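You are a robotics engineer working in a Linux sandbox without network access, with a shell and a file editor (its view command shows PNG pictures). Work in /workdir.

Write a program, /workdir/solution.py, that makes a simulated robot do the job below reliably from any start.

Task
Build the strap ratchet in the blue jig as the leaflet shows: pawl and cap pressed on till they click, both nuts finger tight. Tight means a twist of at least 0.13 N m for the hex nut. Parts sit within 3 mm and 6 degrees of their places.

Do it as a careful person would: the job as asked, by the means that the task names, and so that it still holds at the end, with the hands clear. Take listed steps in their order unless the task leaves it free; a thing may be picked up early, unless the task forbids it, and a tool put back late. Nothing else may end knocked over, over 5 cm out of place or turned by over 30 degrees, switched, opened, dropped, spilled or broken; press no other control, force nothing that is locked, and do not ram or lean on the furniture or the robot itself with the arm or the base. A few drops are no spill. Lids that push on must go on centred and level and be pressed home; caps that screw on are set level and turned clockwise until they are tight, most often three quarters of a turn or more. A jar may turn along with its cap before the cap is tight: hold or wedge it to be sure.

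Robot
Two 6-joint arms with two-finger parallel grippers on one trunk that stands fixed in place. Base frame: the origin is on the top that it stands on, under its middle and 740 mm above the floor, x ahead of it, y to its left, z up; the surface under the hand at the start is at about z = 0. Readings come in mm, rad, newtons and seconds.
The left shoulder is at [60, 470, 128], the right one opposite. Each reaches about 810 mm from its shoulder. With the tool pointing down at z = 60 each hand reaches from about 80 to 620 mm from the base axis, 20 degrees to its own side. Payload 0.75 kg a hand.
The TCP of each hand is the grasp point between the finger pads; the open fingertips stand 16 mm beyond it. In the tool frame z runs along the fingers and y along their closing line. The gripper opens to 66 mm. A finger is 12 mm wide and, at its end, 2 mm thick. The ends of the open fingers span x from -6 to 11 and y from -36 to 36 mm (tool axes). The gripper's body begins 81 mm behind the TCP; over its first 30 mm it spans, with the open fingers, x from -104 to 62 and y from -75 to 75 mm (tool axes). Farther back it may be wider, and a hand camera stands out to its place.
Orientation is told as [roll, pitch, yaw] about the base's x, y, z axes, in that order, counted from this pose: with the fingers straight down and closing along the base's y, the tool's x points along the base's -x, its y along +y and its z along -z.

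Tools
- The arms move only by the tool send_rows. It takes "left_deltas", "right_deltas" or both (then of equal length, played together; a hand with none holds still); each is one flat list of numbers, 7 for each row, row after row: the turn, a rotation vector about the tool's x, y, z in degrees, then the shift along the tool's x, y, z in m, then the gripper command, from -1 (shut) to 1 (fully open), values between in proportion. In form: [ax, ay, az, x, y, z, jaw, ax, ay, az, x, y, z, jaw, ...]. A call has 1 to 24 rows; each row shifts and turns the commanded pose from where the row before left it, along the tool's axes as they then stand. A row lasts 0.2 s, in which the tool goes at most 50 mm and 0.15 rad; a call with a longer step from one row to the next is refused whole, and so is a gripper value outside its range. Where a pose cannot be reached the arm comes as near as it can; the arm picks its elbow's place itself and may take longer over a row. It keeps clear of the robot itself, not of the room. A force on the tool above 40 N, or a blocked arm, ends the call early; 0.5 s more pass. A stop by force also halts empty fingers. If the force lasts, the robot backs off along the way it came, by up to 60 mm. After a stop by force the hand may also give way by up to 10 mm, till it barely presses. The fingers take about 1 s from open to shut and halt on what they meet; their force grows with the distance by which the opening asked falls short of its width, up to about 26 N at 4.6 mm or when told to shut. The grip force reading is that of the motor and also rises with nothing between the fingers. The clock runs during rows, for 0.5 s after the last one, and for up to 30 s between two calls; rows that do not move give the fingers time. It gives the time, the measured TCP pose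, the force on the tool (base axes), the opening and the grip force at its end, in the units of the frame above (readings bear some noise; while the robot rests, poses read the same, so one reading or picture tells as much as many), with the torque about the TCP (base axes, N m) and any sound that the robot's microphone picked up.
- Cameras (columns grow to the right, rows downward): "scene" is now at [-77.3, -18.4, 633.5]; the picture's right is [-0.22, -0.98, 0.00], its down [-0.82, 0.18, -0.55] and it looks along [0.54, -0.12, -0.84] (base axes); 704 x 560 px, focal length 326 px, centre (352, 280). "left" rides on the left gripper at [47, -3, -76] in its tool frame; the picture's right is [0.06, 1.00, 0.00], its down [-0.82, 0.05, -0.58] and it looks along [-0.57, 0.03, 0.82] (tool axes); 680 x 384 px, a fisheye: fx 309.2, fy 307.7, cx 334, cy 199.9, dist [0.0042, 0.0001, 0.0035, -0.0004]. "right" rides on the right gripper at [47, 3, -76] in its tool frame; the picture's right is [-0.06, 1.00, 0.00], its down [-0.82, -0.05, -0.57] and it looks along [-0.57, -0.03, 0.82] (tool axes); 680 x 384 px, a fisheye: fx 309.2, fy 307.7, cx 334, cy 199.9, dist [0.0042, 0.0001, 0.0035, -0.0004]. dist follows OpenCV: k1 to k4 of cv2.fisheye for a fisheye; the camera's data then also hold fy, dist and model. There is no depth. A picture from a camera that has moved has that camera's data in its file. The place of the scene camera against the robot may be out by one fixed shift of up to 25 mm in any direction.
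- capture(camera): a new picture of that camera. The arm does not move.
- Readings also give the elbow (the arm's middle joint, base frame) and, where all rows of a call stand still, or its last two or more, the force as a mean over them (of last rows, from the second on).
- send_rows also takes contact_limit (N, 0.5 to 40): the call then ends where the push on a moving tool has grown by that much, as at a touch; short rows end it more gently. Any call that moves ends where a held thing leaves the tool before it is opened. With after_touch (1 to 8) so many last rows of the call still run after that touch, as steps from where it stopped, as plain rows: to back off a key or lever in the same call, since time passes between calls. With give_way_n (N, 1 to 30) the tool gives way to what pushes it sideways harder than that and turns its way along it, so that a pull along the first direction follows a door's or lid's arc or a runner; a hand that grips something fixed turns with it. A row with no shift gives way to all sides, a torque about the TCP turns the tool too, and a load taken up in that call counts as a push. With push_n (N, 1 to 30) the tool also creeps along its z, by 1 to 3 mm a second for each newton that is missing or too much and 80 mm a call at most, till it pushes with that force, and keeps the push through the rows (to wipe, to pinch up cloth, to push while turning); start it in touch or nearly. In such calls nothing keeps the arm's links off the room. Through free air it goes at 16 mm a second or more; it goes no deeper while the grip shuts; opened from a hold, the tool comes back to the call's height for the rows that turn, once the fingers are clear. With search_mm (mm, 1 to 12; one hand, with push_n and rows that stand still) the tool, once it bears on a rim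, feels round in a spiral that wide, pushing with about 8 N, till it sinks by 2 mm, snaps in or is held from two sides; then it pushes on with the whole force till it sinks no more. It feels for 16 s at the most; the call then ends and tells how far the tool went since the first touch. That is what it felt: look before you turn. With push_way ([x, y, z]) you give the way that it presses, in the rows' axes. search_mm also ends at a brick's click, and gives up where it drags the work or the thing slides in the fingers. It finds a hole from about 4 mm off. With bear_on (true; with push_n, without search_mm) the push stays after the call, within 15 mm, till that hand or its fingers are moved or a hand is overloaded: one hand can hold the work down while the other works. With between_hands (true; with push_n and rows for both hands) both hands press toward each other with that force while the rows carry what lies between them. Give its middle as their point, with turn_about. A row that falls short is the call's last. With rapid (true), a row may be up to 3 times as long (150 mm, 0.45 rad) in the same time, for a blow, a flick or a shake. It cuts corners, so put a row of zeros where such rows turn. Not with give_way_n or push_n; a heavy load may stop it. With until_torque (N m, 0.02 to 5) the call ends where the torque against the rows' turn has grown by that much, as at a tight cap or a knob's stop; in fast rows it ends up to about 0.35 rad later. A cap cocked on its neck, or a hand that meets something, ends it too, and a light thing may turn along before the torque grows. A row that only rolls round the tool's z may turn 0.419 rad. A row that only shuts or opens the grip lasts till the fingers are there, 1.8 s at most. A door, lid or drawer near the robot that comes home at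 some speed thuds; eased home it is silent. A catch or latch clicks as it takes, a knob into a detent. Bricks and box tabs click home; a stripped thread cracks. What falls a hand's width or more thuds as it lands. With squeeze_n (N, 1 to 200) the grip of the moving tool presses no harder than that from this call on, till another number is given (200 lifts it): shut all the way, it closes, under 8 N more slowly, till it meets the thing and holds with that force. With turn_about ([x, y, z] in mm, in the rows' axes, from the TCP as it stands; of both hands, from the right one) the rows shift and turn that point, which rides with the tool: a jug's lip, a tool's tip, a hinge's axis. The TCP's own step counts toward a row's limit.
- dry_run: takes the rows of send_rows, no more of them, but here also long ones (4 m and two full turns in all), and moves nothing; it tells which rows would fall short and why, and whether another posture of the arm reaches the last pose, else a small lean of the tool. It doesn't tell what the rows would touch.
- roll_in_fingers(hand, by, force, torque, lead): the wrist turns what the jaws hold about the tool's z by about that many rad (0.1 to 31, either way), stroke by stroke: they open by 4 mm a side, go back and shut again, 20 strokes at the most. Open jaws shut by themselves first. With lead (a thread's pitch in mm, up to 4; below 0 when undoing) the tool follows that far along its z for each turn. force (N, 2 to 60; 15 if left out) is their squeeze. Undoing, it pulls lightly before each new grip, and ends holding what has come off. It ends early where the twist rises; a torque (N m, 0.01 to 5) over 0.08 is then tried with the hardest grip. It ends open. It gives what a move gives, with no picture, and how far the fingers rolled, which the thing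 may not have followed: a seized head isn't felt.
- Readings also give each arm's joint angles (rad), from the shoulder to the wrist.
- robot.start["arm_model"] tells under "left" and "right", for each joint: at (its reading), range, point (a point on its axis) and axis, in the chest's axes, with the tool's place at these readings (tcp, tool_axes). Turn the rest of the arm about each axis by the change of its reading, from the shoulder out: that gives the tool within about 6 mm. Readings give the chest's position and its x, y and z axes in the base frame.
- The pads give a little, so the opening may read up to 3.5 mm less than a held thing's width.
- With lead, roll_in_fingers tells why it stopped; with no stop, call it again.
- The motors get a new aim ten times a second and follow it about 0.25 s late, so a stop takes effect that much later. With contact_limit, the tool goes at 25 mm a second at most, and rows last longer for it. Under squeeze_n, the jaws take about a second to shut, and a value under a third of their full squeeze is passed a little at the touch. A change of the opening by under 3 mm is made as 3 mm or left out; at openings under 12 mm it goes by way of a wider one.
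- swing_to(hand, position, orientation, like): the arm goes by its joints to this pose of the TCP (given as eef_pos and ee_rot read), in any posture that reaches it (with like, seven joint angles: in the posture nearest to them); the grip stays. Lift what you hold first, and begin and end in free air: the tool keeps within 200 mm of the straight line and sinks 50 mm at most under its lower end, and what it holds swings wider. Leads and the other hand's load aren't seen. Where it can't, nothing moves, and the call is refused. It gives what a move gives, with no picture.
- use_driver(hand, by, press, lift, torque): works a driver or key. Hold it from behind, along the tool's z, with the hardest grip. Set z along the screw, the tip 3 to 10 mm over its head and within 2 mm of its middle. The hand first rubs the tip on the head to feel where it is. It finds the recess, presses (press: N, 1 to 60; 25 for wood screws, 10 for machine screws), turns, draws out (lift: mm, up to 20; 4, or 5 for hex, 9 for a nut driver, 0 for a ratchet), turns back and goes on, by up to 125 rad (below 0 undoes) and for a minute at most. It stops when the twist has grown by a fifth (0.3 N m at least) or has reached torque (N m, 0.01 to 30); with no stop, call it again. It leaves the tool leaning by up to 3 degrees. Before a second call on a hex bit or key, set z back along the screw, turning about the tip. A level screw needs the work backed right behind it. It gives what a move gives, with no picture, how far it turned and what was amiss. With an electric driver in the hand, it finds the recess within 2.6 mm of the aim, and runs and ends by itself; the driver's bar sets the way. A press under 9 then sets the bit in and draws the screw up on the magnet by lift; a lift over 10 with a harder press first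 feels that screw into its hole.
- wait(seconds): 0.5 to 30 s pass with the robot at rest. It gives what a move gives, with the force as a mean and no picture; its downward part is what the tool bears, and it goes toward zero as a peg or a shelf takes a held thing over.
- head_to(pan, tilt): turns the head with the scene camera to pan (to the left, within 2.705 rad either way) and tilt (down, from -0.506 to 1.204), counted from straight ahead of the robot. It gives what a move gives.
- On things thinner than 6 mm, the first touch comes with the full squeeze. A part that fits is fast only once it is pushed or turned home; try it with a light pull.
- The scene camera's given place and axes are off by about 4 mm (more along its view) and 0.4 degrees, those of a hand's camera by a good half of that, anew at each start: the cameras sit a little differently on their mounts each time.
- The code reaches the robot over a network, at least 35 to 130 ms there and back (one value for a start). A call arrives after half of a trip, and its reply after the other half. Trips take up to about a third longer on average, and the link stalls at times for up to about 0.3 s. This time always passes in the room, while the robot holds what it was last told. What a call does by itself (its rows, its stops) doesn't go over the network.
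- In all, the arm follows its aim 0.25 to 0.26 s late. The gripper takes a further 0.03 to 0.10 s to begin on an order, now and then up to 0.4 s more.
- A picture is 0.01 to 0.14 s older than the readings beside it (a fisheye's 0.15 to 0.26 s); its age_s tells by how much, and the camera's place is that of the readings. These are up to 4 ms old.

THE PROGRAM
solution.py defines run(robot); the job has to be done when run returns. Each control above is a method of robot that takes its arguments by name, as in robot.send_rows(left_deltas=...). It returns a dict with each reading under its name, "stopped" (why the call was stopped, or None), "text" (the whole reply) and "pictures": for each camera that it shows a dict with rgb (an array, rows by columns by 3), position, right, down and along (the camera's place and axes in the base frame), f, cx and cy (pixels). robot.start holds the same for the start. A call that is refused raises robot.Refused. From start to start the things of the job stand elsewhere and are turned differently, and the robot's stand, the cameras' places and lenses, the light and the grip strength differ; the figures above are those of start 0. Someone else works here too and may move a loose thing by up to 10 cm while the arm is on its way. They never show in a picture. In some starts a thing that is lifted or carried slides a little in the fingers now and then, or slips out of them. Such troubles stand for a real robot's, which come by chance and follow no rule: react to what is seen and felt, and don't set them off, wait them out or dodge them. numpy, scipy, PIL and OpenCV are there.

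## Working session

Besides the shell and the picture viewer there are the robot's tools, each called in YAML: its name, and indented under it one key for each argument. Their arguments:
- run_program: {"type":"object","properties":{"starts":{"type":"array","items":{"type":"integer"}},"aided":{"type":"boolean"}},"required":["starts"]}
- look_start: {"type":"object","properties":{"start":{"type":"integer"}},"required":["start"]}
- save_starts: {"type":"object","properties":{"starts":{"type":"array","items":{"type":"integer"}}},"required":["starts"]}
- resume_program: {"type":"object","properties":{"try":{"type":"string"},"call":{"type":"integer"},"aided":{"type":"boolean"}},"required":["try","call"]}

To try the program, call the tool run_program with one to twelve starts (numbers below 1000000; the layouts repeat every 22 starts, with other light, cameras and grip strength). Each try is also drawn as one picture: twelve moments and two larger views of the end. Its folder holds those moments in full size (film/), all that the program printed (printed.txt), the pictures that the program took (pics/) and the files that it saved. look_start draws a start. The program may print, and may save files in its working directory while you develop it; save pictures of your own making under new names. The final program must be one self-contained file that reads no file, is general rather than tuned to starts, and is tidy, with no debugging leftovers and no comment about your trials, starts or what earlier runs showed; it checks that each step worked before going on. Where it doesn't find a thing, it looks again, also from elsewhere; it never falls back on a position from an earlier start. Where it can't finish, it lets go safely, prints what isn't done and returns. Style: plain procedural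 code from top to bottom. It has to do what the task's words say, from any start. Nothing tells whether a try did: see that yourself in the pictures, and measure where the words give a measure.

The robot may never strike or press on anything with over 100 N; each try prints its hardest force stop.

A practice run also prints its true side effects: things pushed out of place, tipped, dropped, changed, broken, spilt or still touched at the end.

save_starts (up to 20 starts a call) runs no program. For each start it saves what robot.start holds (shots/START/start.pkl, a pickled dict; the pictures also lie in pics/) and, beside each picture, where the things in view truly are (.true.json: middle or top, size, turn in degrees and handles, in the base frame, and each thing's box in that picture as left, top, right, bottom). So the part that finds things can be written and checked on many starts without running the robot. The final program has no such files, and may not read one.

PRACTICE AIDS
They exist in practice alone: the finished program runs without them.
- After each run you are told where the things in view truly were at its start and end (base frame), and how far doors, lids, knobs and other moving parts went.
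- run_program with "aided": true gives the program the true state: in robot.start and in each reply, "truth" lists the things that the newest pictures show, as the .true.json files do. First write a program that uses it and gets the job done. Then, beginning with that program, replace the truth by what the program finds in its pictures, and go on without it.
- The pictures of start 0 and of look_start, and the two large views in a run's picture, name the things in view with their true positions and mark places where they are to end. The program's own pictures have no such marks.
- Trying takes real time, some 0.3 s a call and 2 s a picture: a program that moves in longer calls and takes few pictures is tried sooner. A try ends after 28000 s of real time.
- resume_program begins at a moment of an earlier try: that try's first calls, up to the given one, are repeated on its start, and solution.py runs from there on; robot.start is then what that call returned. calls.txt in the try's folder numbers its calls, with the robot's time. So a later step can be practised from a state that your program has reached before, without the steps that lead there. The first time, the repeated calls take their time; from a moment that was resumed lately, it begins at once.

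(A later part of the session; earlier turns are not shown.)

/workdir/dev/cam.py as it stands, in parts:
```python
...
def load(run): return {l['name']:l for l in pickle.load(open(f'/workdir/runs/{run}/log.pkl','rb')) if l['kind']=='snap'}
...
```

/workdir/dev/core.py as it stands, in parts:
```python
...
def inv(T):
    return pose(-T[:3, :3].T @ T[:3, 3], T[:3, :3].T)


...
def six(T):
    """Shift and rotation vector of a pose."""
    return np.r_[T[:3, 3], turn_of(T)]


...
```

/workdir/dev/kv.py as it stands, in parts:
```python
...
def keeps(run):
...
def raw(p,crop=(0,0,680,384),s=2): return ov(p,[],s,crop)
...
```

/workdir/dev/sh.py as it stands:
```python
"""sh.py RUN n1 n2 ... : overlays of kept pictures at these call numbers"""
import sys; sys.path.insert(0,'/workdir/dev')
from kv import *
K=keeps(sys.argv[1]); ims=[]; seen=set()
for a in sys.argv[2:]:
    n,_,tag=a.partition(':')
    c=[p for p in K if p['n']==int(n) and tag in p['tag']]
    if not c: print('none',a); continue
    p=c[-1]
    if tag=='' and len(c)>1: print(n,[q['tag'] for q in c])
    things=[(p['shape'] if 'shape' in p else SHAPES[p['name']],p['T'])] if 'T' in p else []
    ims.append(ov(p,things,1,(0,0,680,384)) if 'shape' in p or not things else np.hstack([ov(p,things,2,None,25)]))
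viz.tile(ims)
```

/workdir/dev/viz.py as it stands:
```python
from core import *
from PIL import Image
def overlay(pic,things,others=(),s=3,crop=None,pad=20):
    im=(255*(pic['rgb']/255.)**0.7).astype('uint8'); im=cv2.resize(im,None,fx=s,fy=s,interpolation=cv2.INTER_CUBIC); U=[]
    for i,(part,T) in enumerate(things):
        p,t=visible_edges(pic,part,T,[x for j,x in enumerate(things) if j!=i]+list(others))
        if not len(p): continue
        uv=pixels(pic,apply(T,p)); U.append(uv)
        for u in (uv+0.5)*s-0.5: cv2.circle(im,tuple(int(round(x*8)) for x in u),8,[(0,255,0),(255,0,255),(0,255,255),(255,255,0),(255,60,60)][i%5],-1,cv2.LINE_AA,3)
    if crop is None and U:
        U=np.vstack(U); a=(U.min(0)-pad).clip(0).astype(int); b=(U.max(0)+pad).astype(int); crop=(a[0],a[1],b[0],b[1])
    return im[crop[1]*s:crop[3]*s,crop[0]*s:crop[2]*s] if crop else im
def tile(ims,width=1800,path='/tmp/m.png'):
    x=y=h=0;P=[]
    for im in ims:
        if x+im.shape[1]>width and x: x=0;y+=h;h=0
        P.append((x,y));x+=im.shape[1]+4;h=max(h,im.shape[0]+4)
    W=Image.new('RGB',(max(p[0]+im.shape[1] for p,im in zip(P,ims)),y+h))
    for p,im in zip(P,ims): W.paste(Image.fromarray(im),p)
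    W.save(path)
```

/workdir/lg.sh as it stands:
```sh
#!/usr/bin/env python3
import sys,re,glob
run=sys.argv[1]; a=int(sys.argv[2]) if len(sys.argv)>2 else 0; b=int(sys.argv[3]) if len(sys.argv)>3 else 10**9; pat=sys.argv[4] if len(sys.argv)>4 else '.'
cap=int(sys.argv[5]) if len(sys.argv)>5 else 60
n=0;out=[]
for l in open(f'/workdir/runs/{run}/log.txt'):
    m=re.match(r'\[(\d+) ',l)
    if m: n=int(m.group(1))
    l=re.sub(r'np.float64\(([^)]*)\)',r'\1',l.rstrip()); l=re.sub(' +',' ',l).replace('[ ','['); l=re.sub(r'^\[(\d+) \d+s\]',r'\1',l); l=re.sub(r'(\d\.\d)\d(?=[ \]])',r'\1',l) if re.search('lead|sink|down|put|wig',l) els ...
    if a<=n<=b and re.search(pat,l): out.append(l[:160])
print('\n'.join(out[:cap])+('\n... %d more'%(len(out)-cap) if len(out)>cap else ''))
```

View /tmp/m.png

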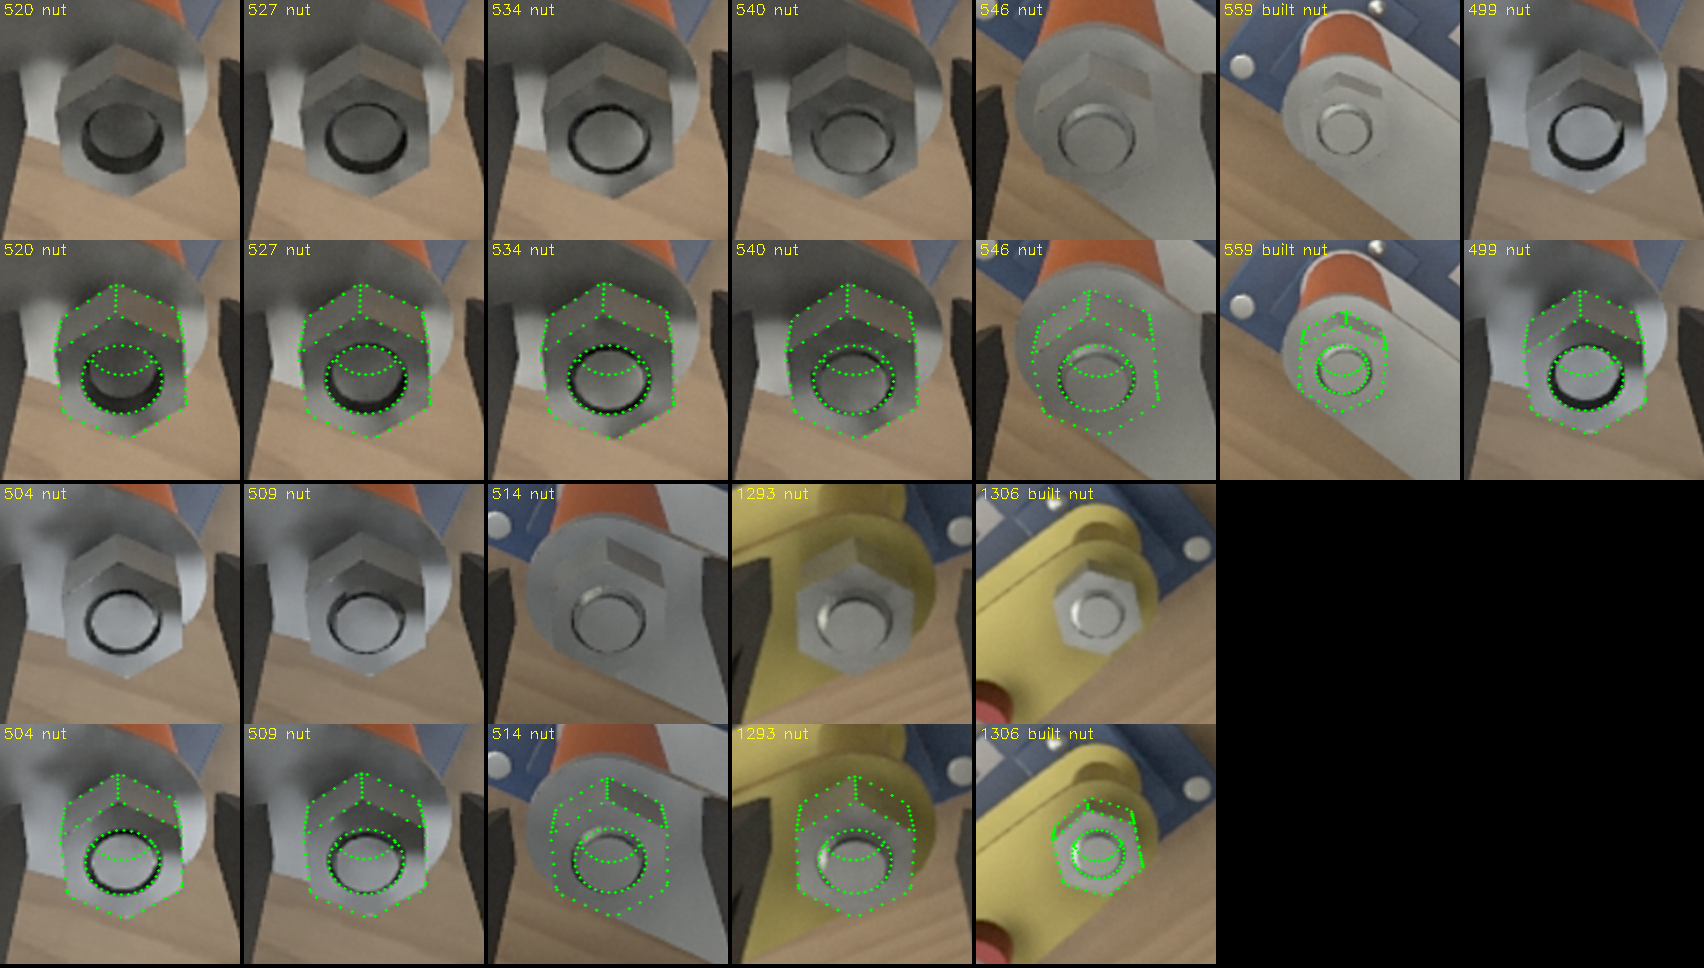

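```bash
cd /workdir && ./lg.sh 040_start11 0 60 "sight|stand" | cut -c1-110; ./lg.sh 040_start11 132 202 "seen|found|put|built|closed|TROUB" | cut -c1-110; python3 - <<'EOF'
import sys,pickle; sys.path.insert(0,'/workdir/dev')
from kv import *
for f in sorted(glob.glob('/workdir/runs/0[34]*/ck_survey.pkl')):
    d=pickle.load(open(f,'rb')); print(f.split('/')[3],d['cell'].jig[:3,3].round(1),len(d['cell'].sightings),*[(57.3*a.offsets).round(1) for a in d['arms'].values()],*[six(inv(a.told_mount)@a.mount)[:3].round(1) for a in d['arms'].values()])
EOF
```

```text
10 sight left [0.86 0.86 0.86 0.58 0.58 0.54]
12 sight left [0.84 0.84 0.84]
14 sight left [0.84]
16 sight left [0.87]
18 sight left [0.87]
20 sight left [0.88]
25 sight right [0.87 0.87 0.87]
27 sight right [0.84 0.84 0.84]
29 sight right [0.92]
31 sight right [0.88]
33 sight right [0.84]
35 sight right [0.81]
132 sweep 5 unseen 497 missing [] [('upper f', 0.96)]
136 seen spool found 0.87 free 0.87 tilt 1 [-0.96 -1.2 -1.87 0.32 0.24 -1.45]
140 closed 21.3 short -0.1
142 held found 0.56 [0.8 0.17 -1.77 -0.49 0.64 0.94] w 21.3
145 held found 0.76 [-0.28 -0.31 -0.24 0.76 -0.24 -1.1 ] w 21.3
145 jig found 0.88 [0.47 0.65 0.54 0. 0. -0.2 ]
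155 held found 0.64 [2.95 -1.12 1.07 -0.08 5.78 0.96] w 21.3
155 jig found 0.90 [0.59 0.32 0.15 0. 0. -0.27]
155 put 0 [-4.2 1.8 0.8 2.6 3.6 -0.5] pull [1.6 2.7 4.9]
160 jig found 0.88 [0.25 0.12 0.01 0. 0. -0.14]
160 built spool [0.91 0.68 0.75 0.77] [0.02 -0.5 -0.08 0.21 0.13 0.81]
160 checkpoint built1
165 seen lower handle arm found 0.95 free 0.95 tilt 0 [-0.97 1.2 0.38 0.13 0.05 -0.05]
168 closed 11.1 short -0.2
170 held found 0.77 [0.49 0.45 -0.1 -0.05 -0.74 -0.02] w 11.1
173 held found 0.84 [-0.11 0.03 0.19 0.02 0.14 0.03] w 11.1
187 seen lower handle arm found 0.94 free 0.95 tilt 1 [0.08 0.76 -0.11 0.4 0.1 -0.14]
190 closed 11.1 short 0.7
192 held found 0.40 [0.28 -0.03 -5.14 -1.46 -4.8 47.45] w 11.1
194 held found 0.34 [0.69 0.1 0.77 -0.18 -0.24 -0.09] w 11.1
194 TROUBLE the lower handle arm does not sit in the fingers as it should
199 held found 0.43 [4.94 0.07 0.41 -1.9 3.38 26.35] w 11.2
 target = put(arm, place @ inv(seated) @ chosen, mate, entry)
 File "solution.py", line 1607, in put
037_start1 [300.3  99.    1.4] 12 [-2.   0.6 -0.7  3.1 -1.3 -2. ] [-0.4 -0.1  0.1 -0.4  0.9  3.5] [ 0.6 -0.1 -2.1] [-3.7  0.1 -5.1]
037_start17 [350.5   2.1   1.6] 12 [-0.7  0.3 -0.3  2.6  0.6 -1.6] [ 0.5  0.1 -0.2 -0.8 -0.6 -0.8] [ 0.7 -3.1 -4.3] [-1.5  0.6  5.2]
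037_start2 [345.3  46.6   3.3] 12 [ 0.6 -0.2 -0.3 -2.6  1.4 -0.5] [ 0.2  0.2 -0.4 -2.7  4.3  1.8] [ 0.9 -2.1 -0.4] [ 1.4 -0.7 -0.2]
039_start1 [300.1  98.7   1.6] 12 [-2.   0.6 -0.8  3.1 -1.2 -2. ] [-0.3 -0.1 -0.  -0.4  1.   3.5] [ 0.5 -0.1 -2. ] [-3.9  0.  -5. ]
039_start12 [352.3  47.7   2.1] 12 [-0.1  0.  -0.1 -0.8 -1.  -1.6] [-0.1  0.  -0.2 -0.7  0.4  2.3] [3.1 0.7 3. ] [-1.7  1.1  4.1]
039_start17 [350.4   2.2   1.5] 12 [-0.7  0.2 -0.3  2.6  0.5 -1.6] [ 0.5  0.1 -0.3 -0.8 -0.6 -0.7] [ 0.6 -3.2 -4.3] [-1.4  0.6  5.1]
039_start5 [350.  100.5   0.5] 12 [-0.9  0.5 -0.2  2.6  0.1  1.4] [ 2.4  1.  -0.9 -6.1 -1.2 -0.3] [-3.9  0.9  2.4] [ 1.7 -1.8  0.7]
040_start0 [ 247.5 -101.9    1.1] 12 [ 0.7  0.6 -0.4 -1.2  2.3  3.6] [ 1.5  0.3  0.3 -3.9 -0.1 -0.4] [ 0.4  2.2 -1.8] [ 0.1 -1.3 -4.4]
040_start11 [344.4   0.    2.3] 12 [-1.  -0.1  0.2  1.9  0.5  0.3] [-1.  -0.  -0.5  2.1  3.5 -2. ] [-1.1 -2.2  1.4] [-1.1 -0.4 -1.9]
040_start17 [349.8   2.    1.8] 12 [-0.8  0.2 -0.3  2.6  0.6 -1.7] [ 0.6 -0.1  0.  -0.8 -0.7 -0.7] [ 0.6 -3.3 -4.3] [-1.5  0.7  5.1]
040_start5 [350.  100.8   0.3] 12 [-0.9  0.4 -0.1  2.6 -0.   1.5] [ 2.5  1.1 -1.  -6.1 -1.1 -0.3] [-3.8  0.8  2.4] [ 1.8 -1.7  0.7]
040_start6 [353.7  -2.    3.1] 12 [ 2.7 -0.3 -0.2 -6.4  0.8  0.9] [-0.2 -0.4  0.3  0.1 -0.9 -3.1] [-0.3 -0.5 -2.7] [-0.8  2.3 -1.7]
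040_start7 [345.9  99.7   1.5] 12 [-0.3  0.2 -0.4  0.7  1.5 -2.3] [ 1.4  0.4 -0.8 -3.3  1.4 -4. ] [-0.8 -2.4  5.5] [0.6 0.  3.2]
```

```bash
cd /workdir && python3 dev/sh.py 040_start11 142:hand 155:hand 170:hand 192:hand 194:hand; cp /tmp/m.png /tmp/m1.png; python3 - <<'EOF'
import sys; sys.path.insert(0,'/workdir/dev')
from kv import *
K=keeps('040_start11')
ims=[raw([p for p in K if p['n']==n][0],s=1) for n in (142,155,170,192)]
from PIL import Image
viz.tile([np.array(Image.open('/tmp/m1.png'))]+ims,width=1500)
EOF
```

```text
(no output)
```

View /tmp/m.png

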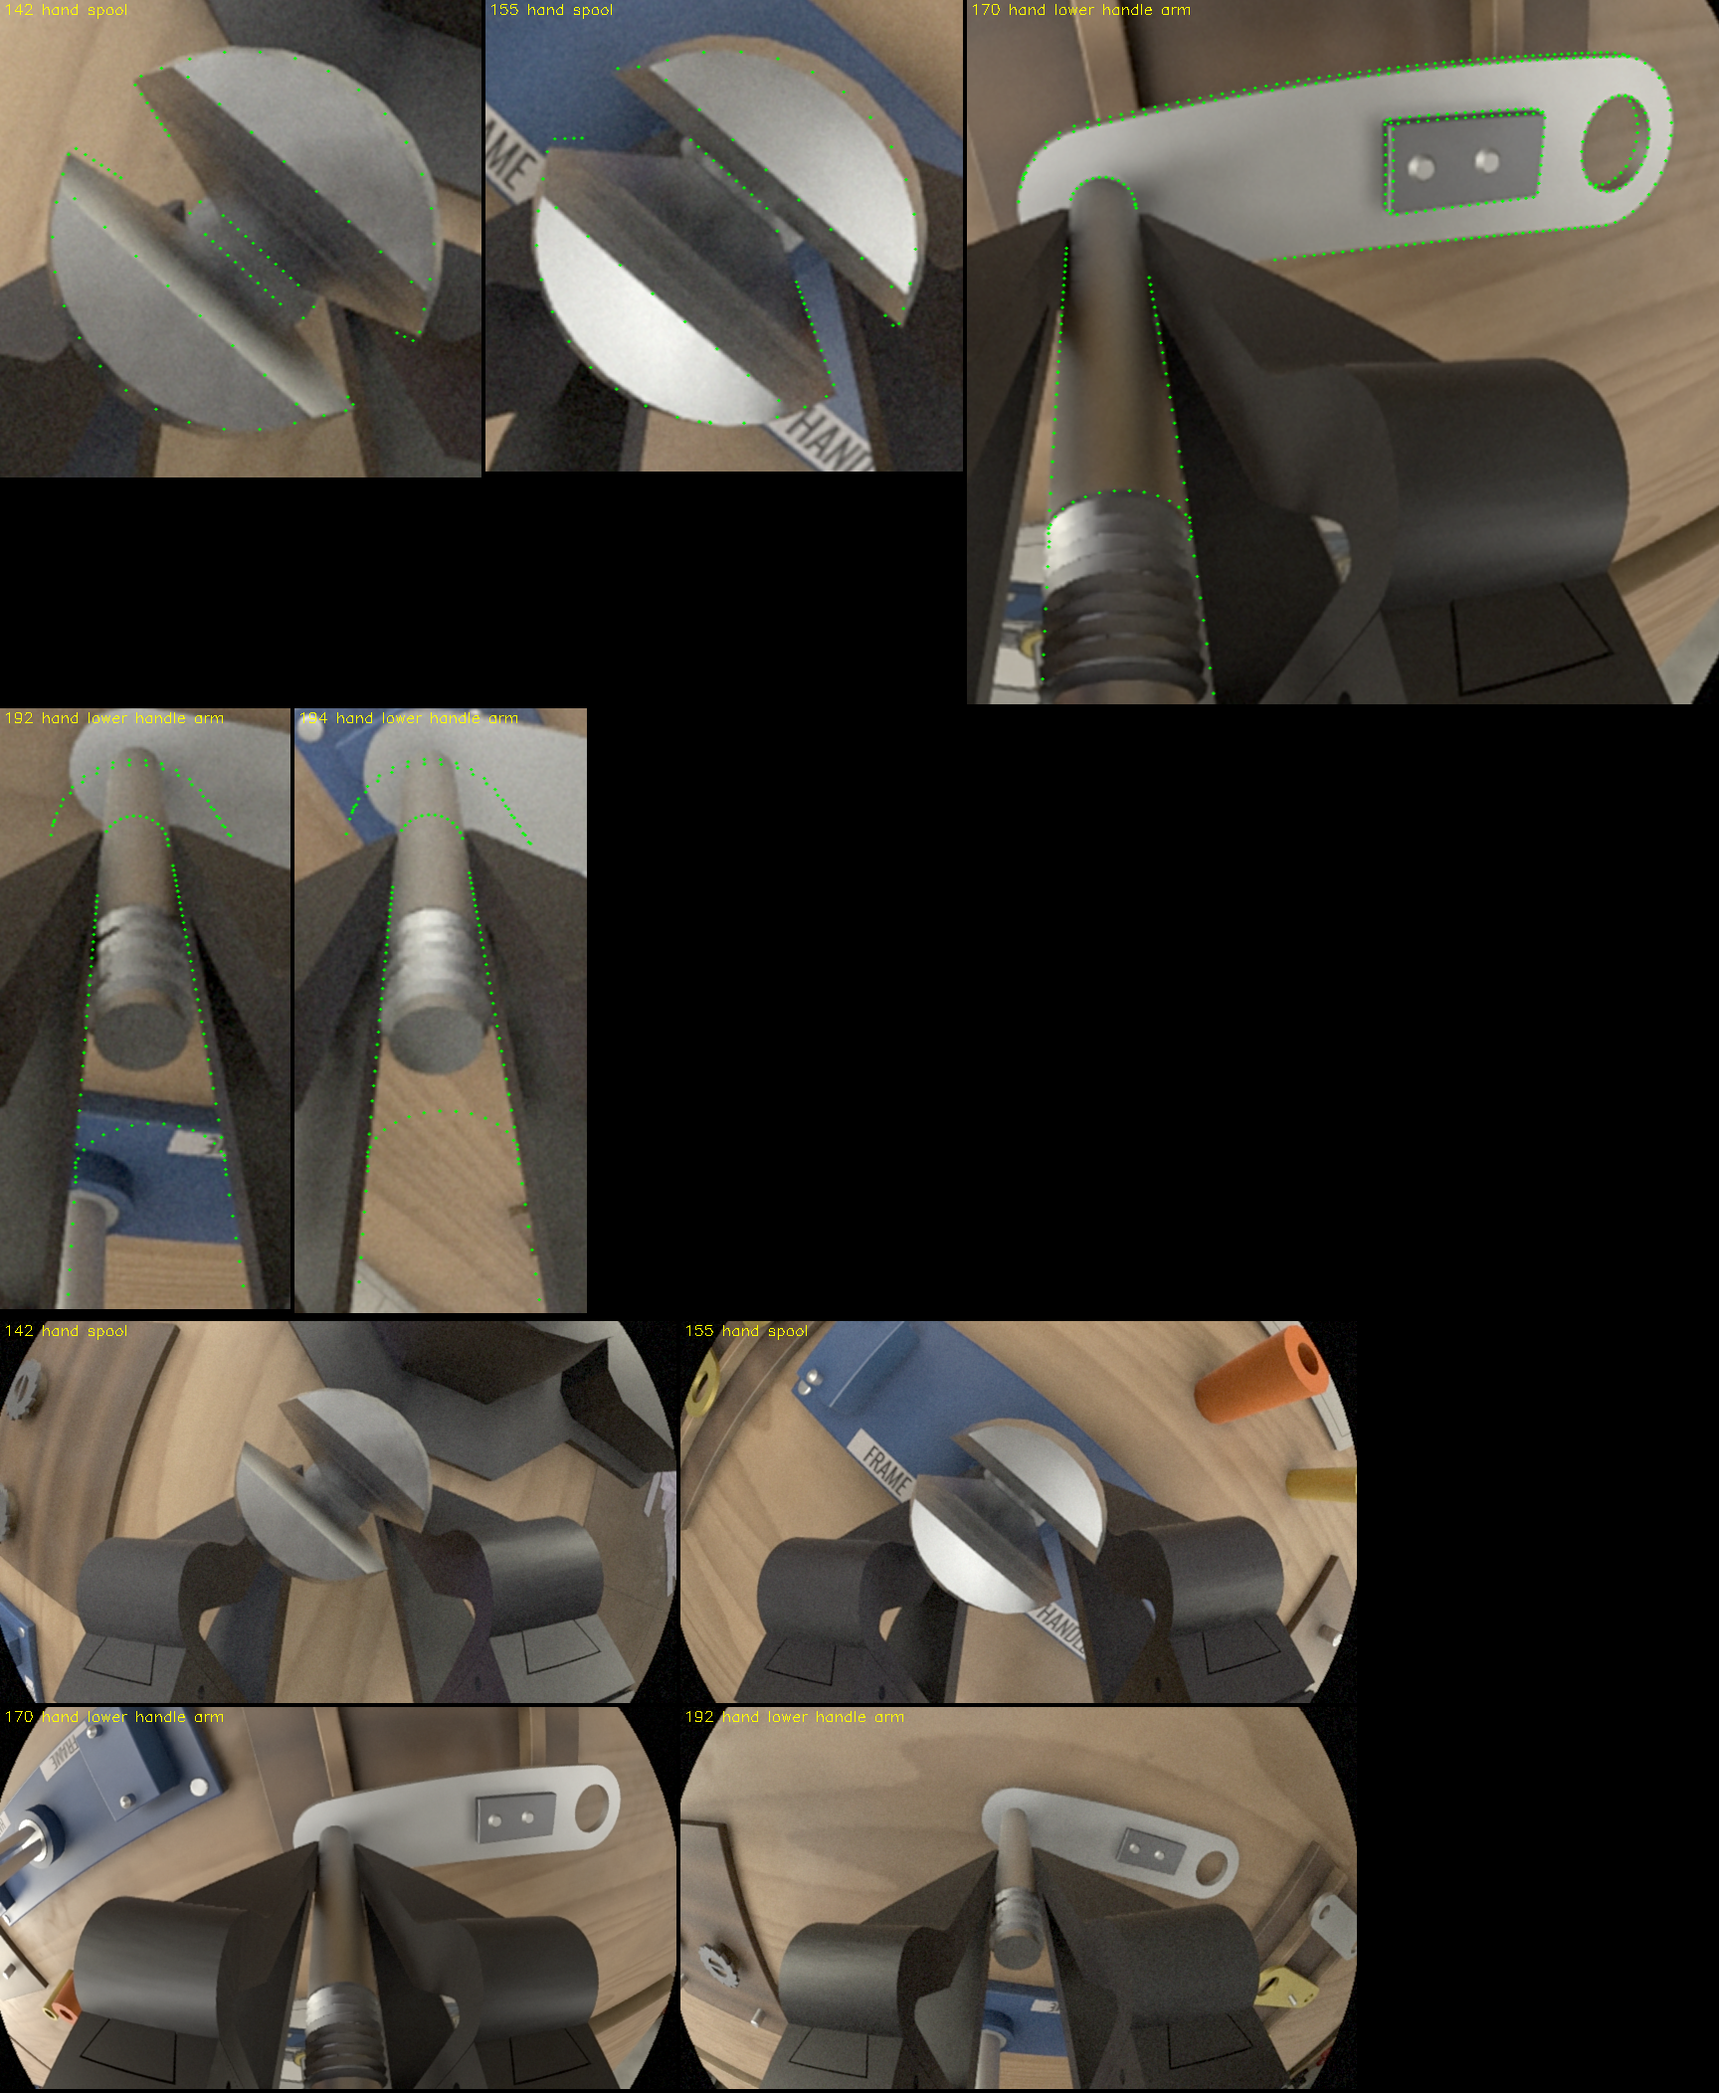

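```bash
cd /workdir && ls runs/040_start5 | head -30; head -3 runs/040_start5/calls.txt | cut -c1-200; for r in 040_start5 040_start6 039_start1; do echo $r; ls -l --time-style=+%s runs/$r/ck_*.pkl | awk '{print $6,$7}' | sort -n | awk 'NR==1{t=$1}{printf "%d ", $1-t}'; echo; grep checkpoint runs/$r/log.txt | awk '{printf "%s%s ", $1,$2}'; echo; done; ls -la runs/040_start5/log.pkl; du -sh runs/040_start5/pics
```

```text
calls.txt
ck_built1.pkl
ck_built10.pkl
ck_built11.pkl
ck_built2.pkl
ck_built3.pkl
ck_built4.pkl
ck_built5.pkl
ck_built6.pkl
ck_built7.pkl
ck_built8.pkl
ck_built9.pkl
ck_held0.pkl
ck_held1.pkl
ck_held10.pkl
ck_held11.pkl
ck_held2.pkl
ck_held3.pkl
ck_held4.pkl
ck_held5.pkl
ck_held6.pkl
ck_held7.pkl
ck_held8.pkl
ck_held9.pkl
ck_survey.pkl
film
film.png
log.pkl
log.txt
pics
1 0.8 s swing_to
2 1.6 s swing_to
3 5.8 s send_rows
040_start5
0 61 89 105 147 233 286 301 335 359 412 432 491 506 553 575 633 656 722 737 804 817 894 4262 
[91251s] [99265s] [127310s] [144338s] [152353s] [175392s] [217472s] [237505s] [244520s] [261548s] [273576s] [295611s] [305635s] [324666s] [332682s] [351711s] [361735s] [380766s] [393792s] [409818s] [418834s] [441870s] [449885s] [475928s] [484951s] [6081212s] [10652266s] [11592447s] [12472616s] 
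040_start6
0 14 46 108 144 161 210 233 283 305 354 374 446 460 512 534 589 612 670 689 783 800 921 934 1222 1290 1676 
[99309s] [106323s] [127355s] [159419s] [177449s] [184465s] [202494s] [211517s] [231549s] [242576s] [262608s] [272632s] [293666s] [300680s] [317706s] [327730s] [343755s] [356781s] [373807s] [383831s] [408872s] [419893s] [451946s] [458960s] [5281096s] [5691168s] [6661353s] 
039_start1
0 13 38 50 87 107 152 170 202 218 263 280 341 354 385 403 450 472 532 550 656 837 904 1484 1794 2176 2546 
[126273s] [134288s] [153316s] [160328s] [185366s] [197390s] [217418s] [227441s] [244465s] [253486s] [273515s] [284540s] [306572s] [313586s] [327604s] [339628s] [354648s] [373675s] [391700s] [402723s] [430763s] [440787s] [469832s] [492864s] [515895s] [533926s] [10061176s] [10881328s] [11171380s] [11941519s] [13061722s] 
-rw-r--r-- 1 agent agent 206816409 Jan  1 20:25 runs/040_start5/log.pkl
75M	runs/040_start5/pics
```

```bash
cd /workdir && wc -l src/*.py && cat mk.sh && cat trials/t16.py && free -m
```

```text
  328 src/a_geom.py
  124 src/b_parts.py
  274 src/c_arm.py
  193 src/d_look.py
  262 src/e_find.py
  110 src/f_plan.py
  189 src/g_hand.py
  331 src/h_steps.py
   21 src/i_run.py
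   65 src/z_dev.py
 1897 total
#!/bin/bash
# usage: mk.sh trialfile  -> dev build
cd /workdir/src; cat [a-y]_*.py > /workdir/dev/core.py; cat [a-y]_*.py z_dev.py "$1" > /workdir/solution.py; python3 -c "import ast;ast.parse(open('/workdir/solution.py').read())"


def trial():
    final_run(robot)
               total        used        free      shared  buff/cache   available
Mem:            3984         371        3031          13         807        3613
Swap:              0           0           0
```

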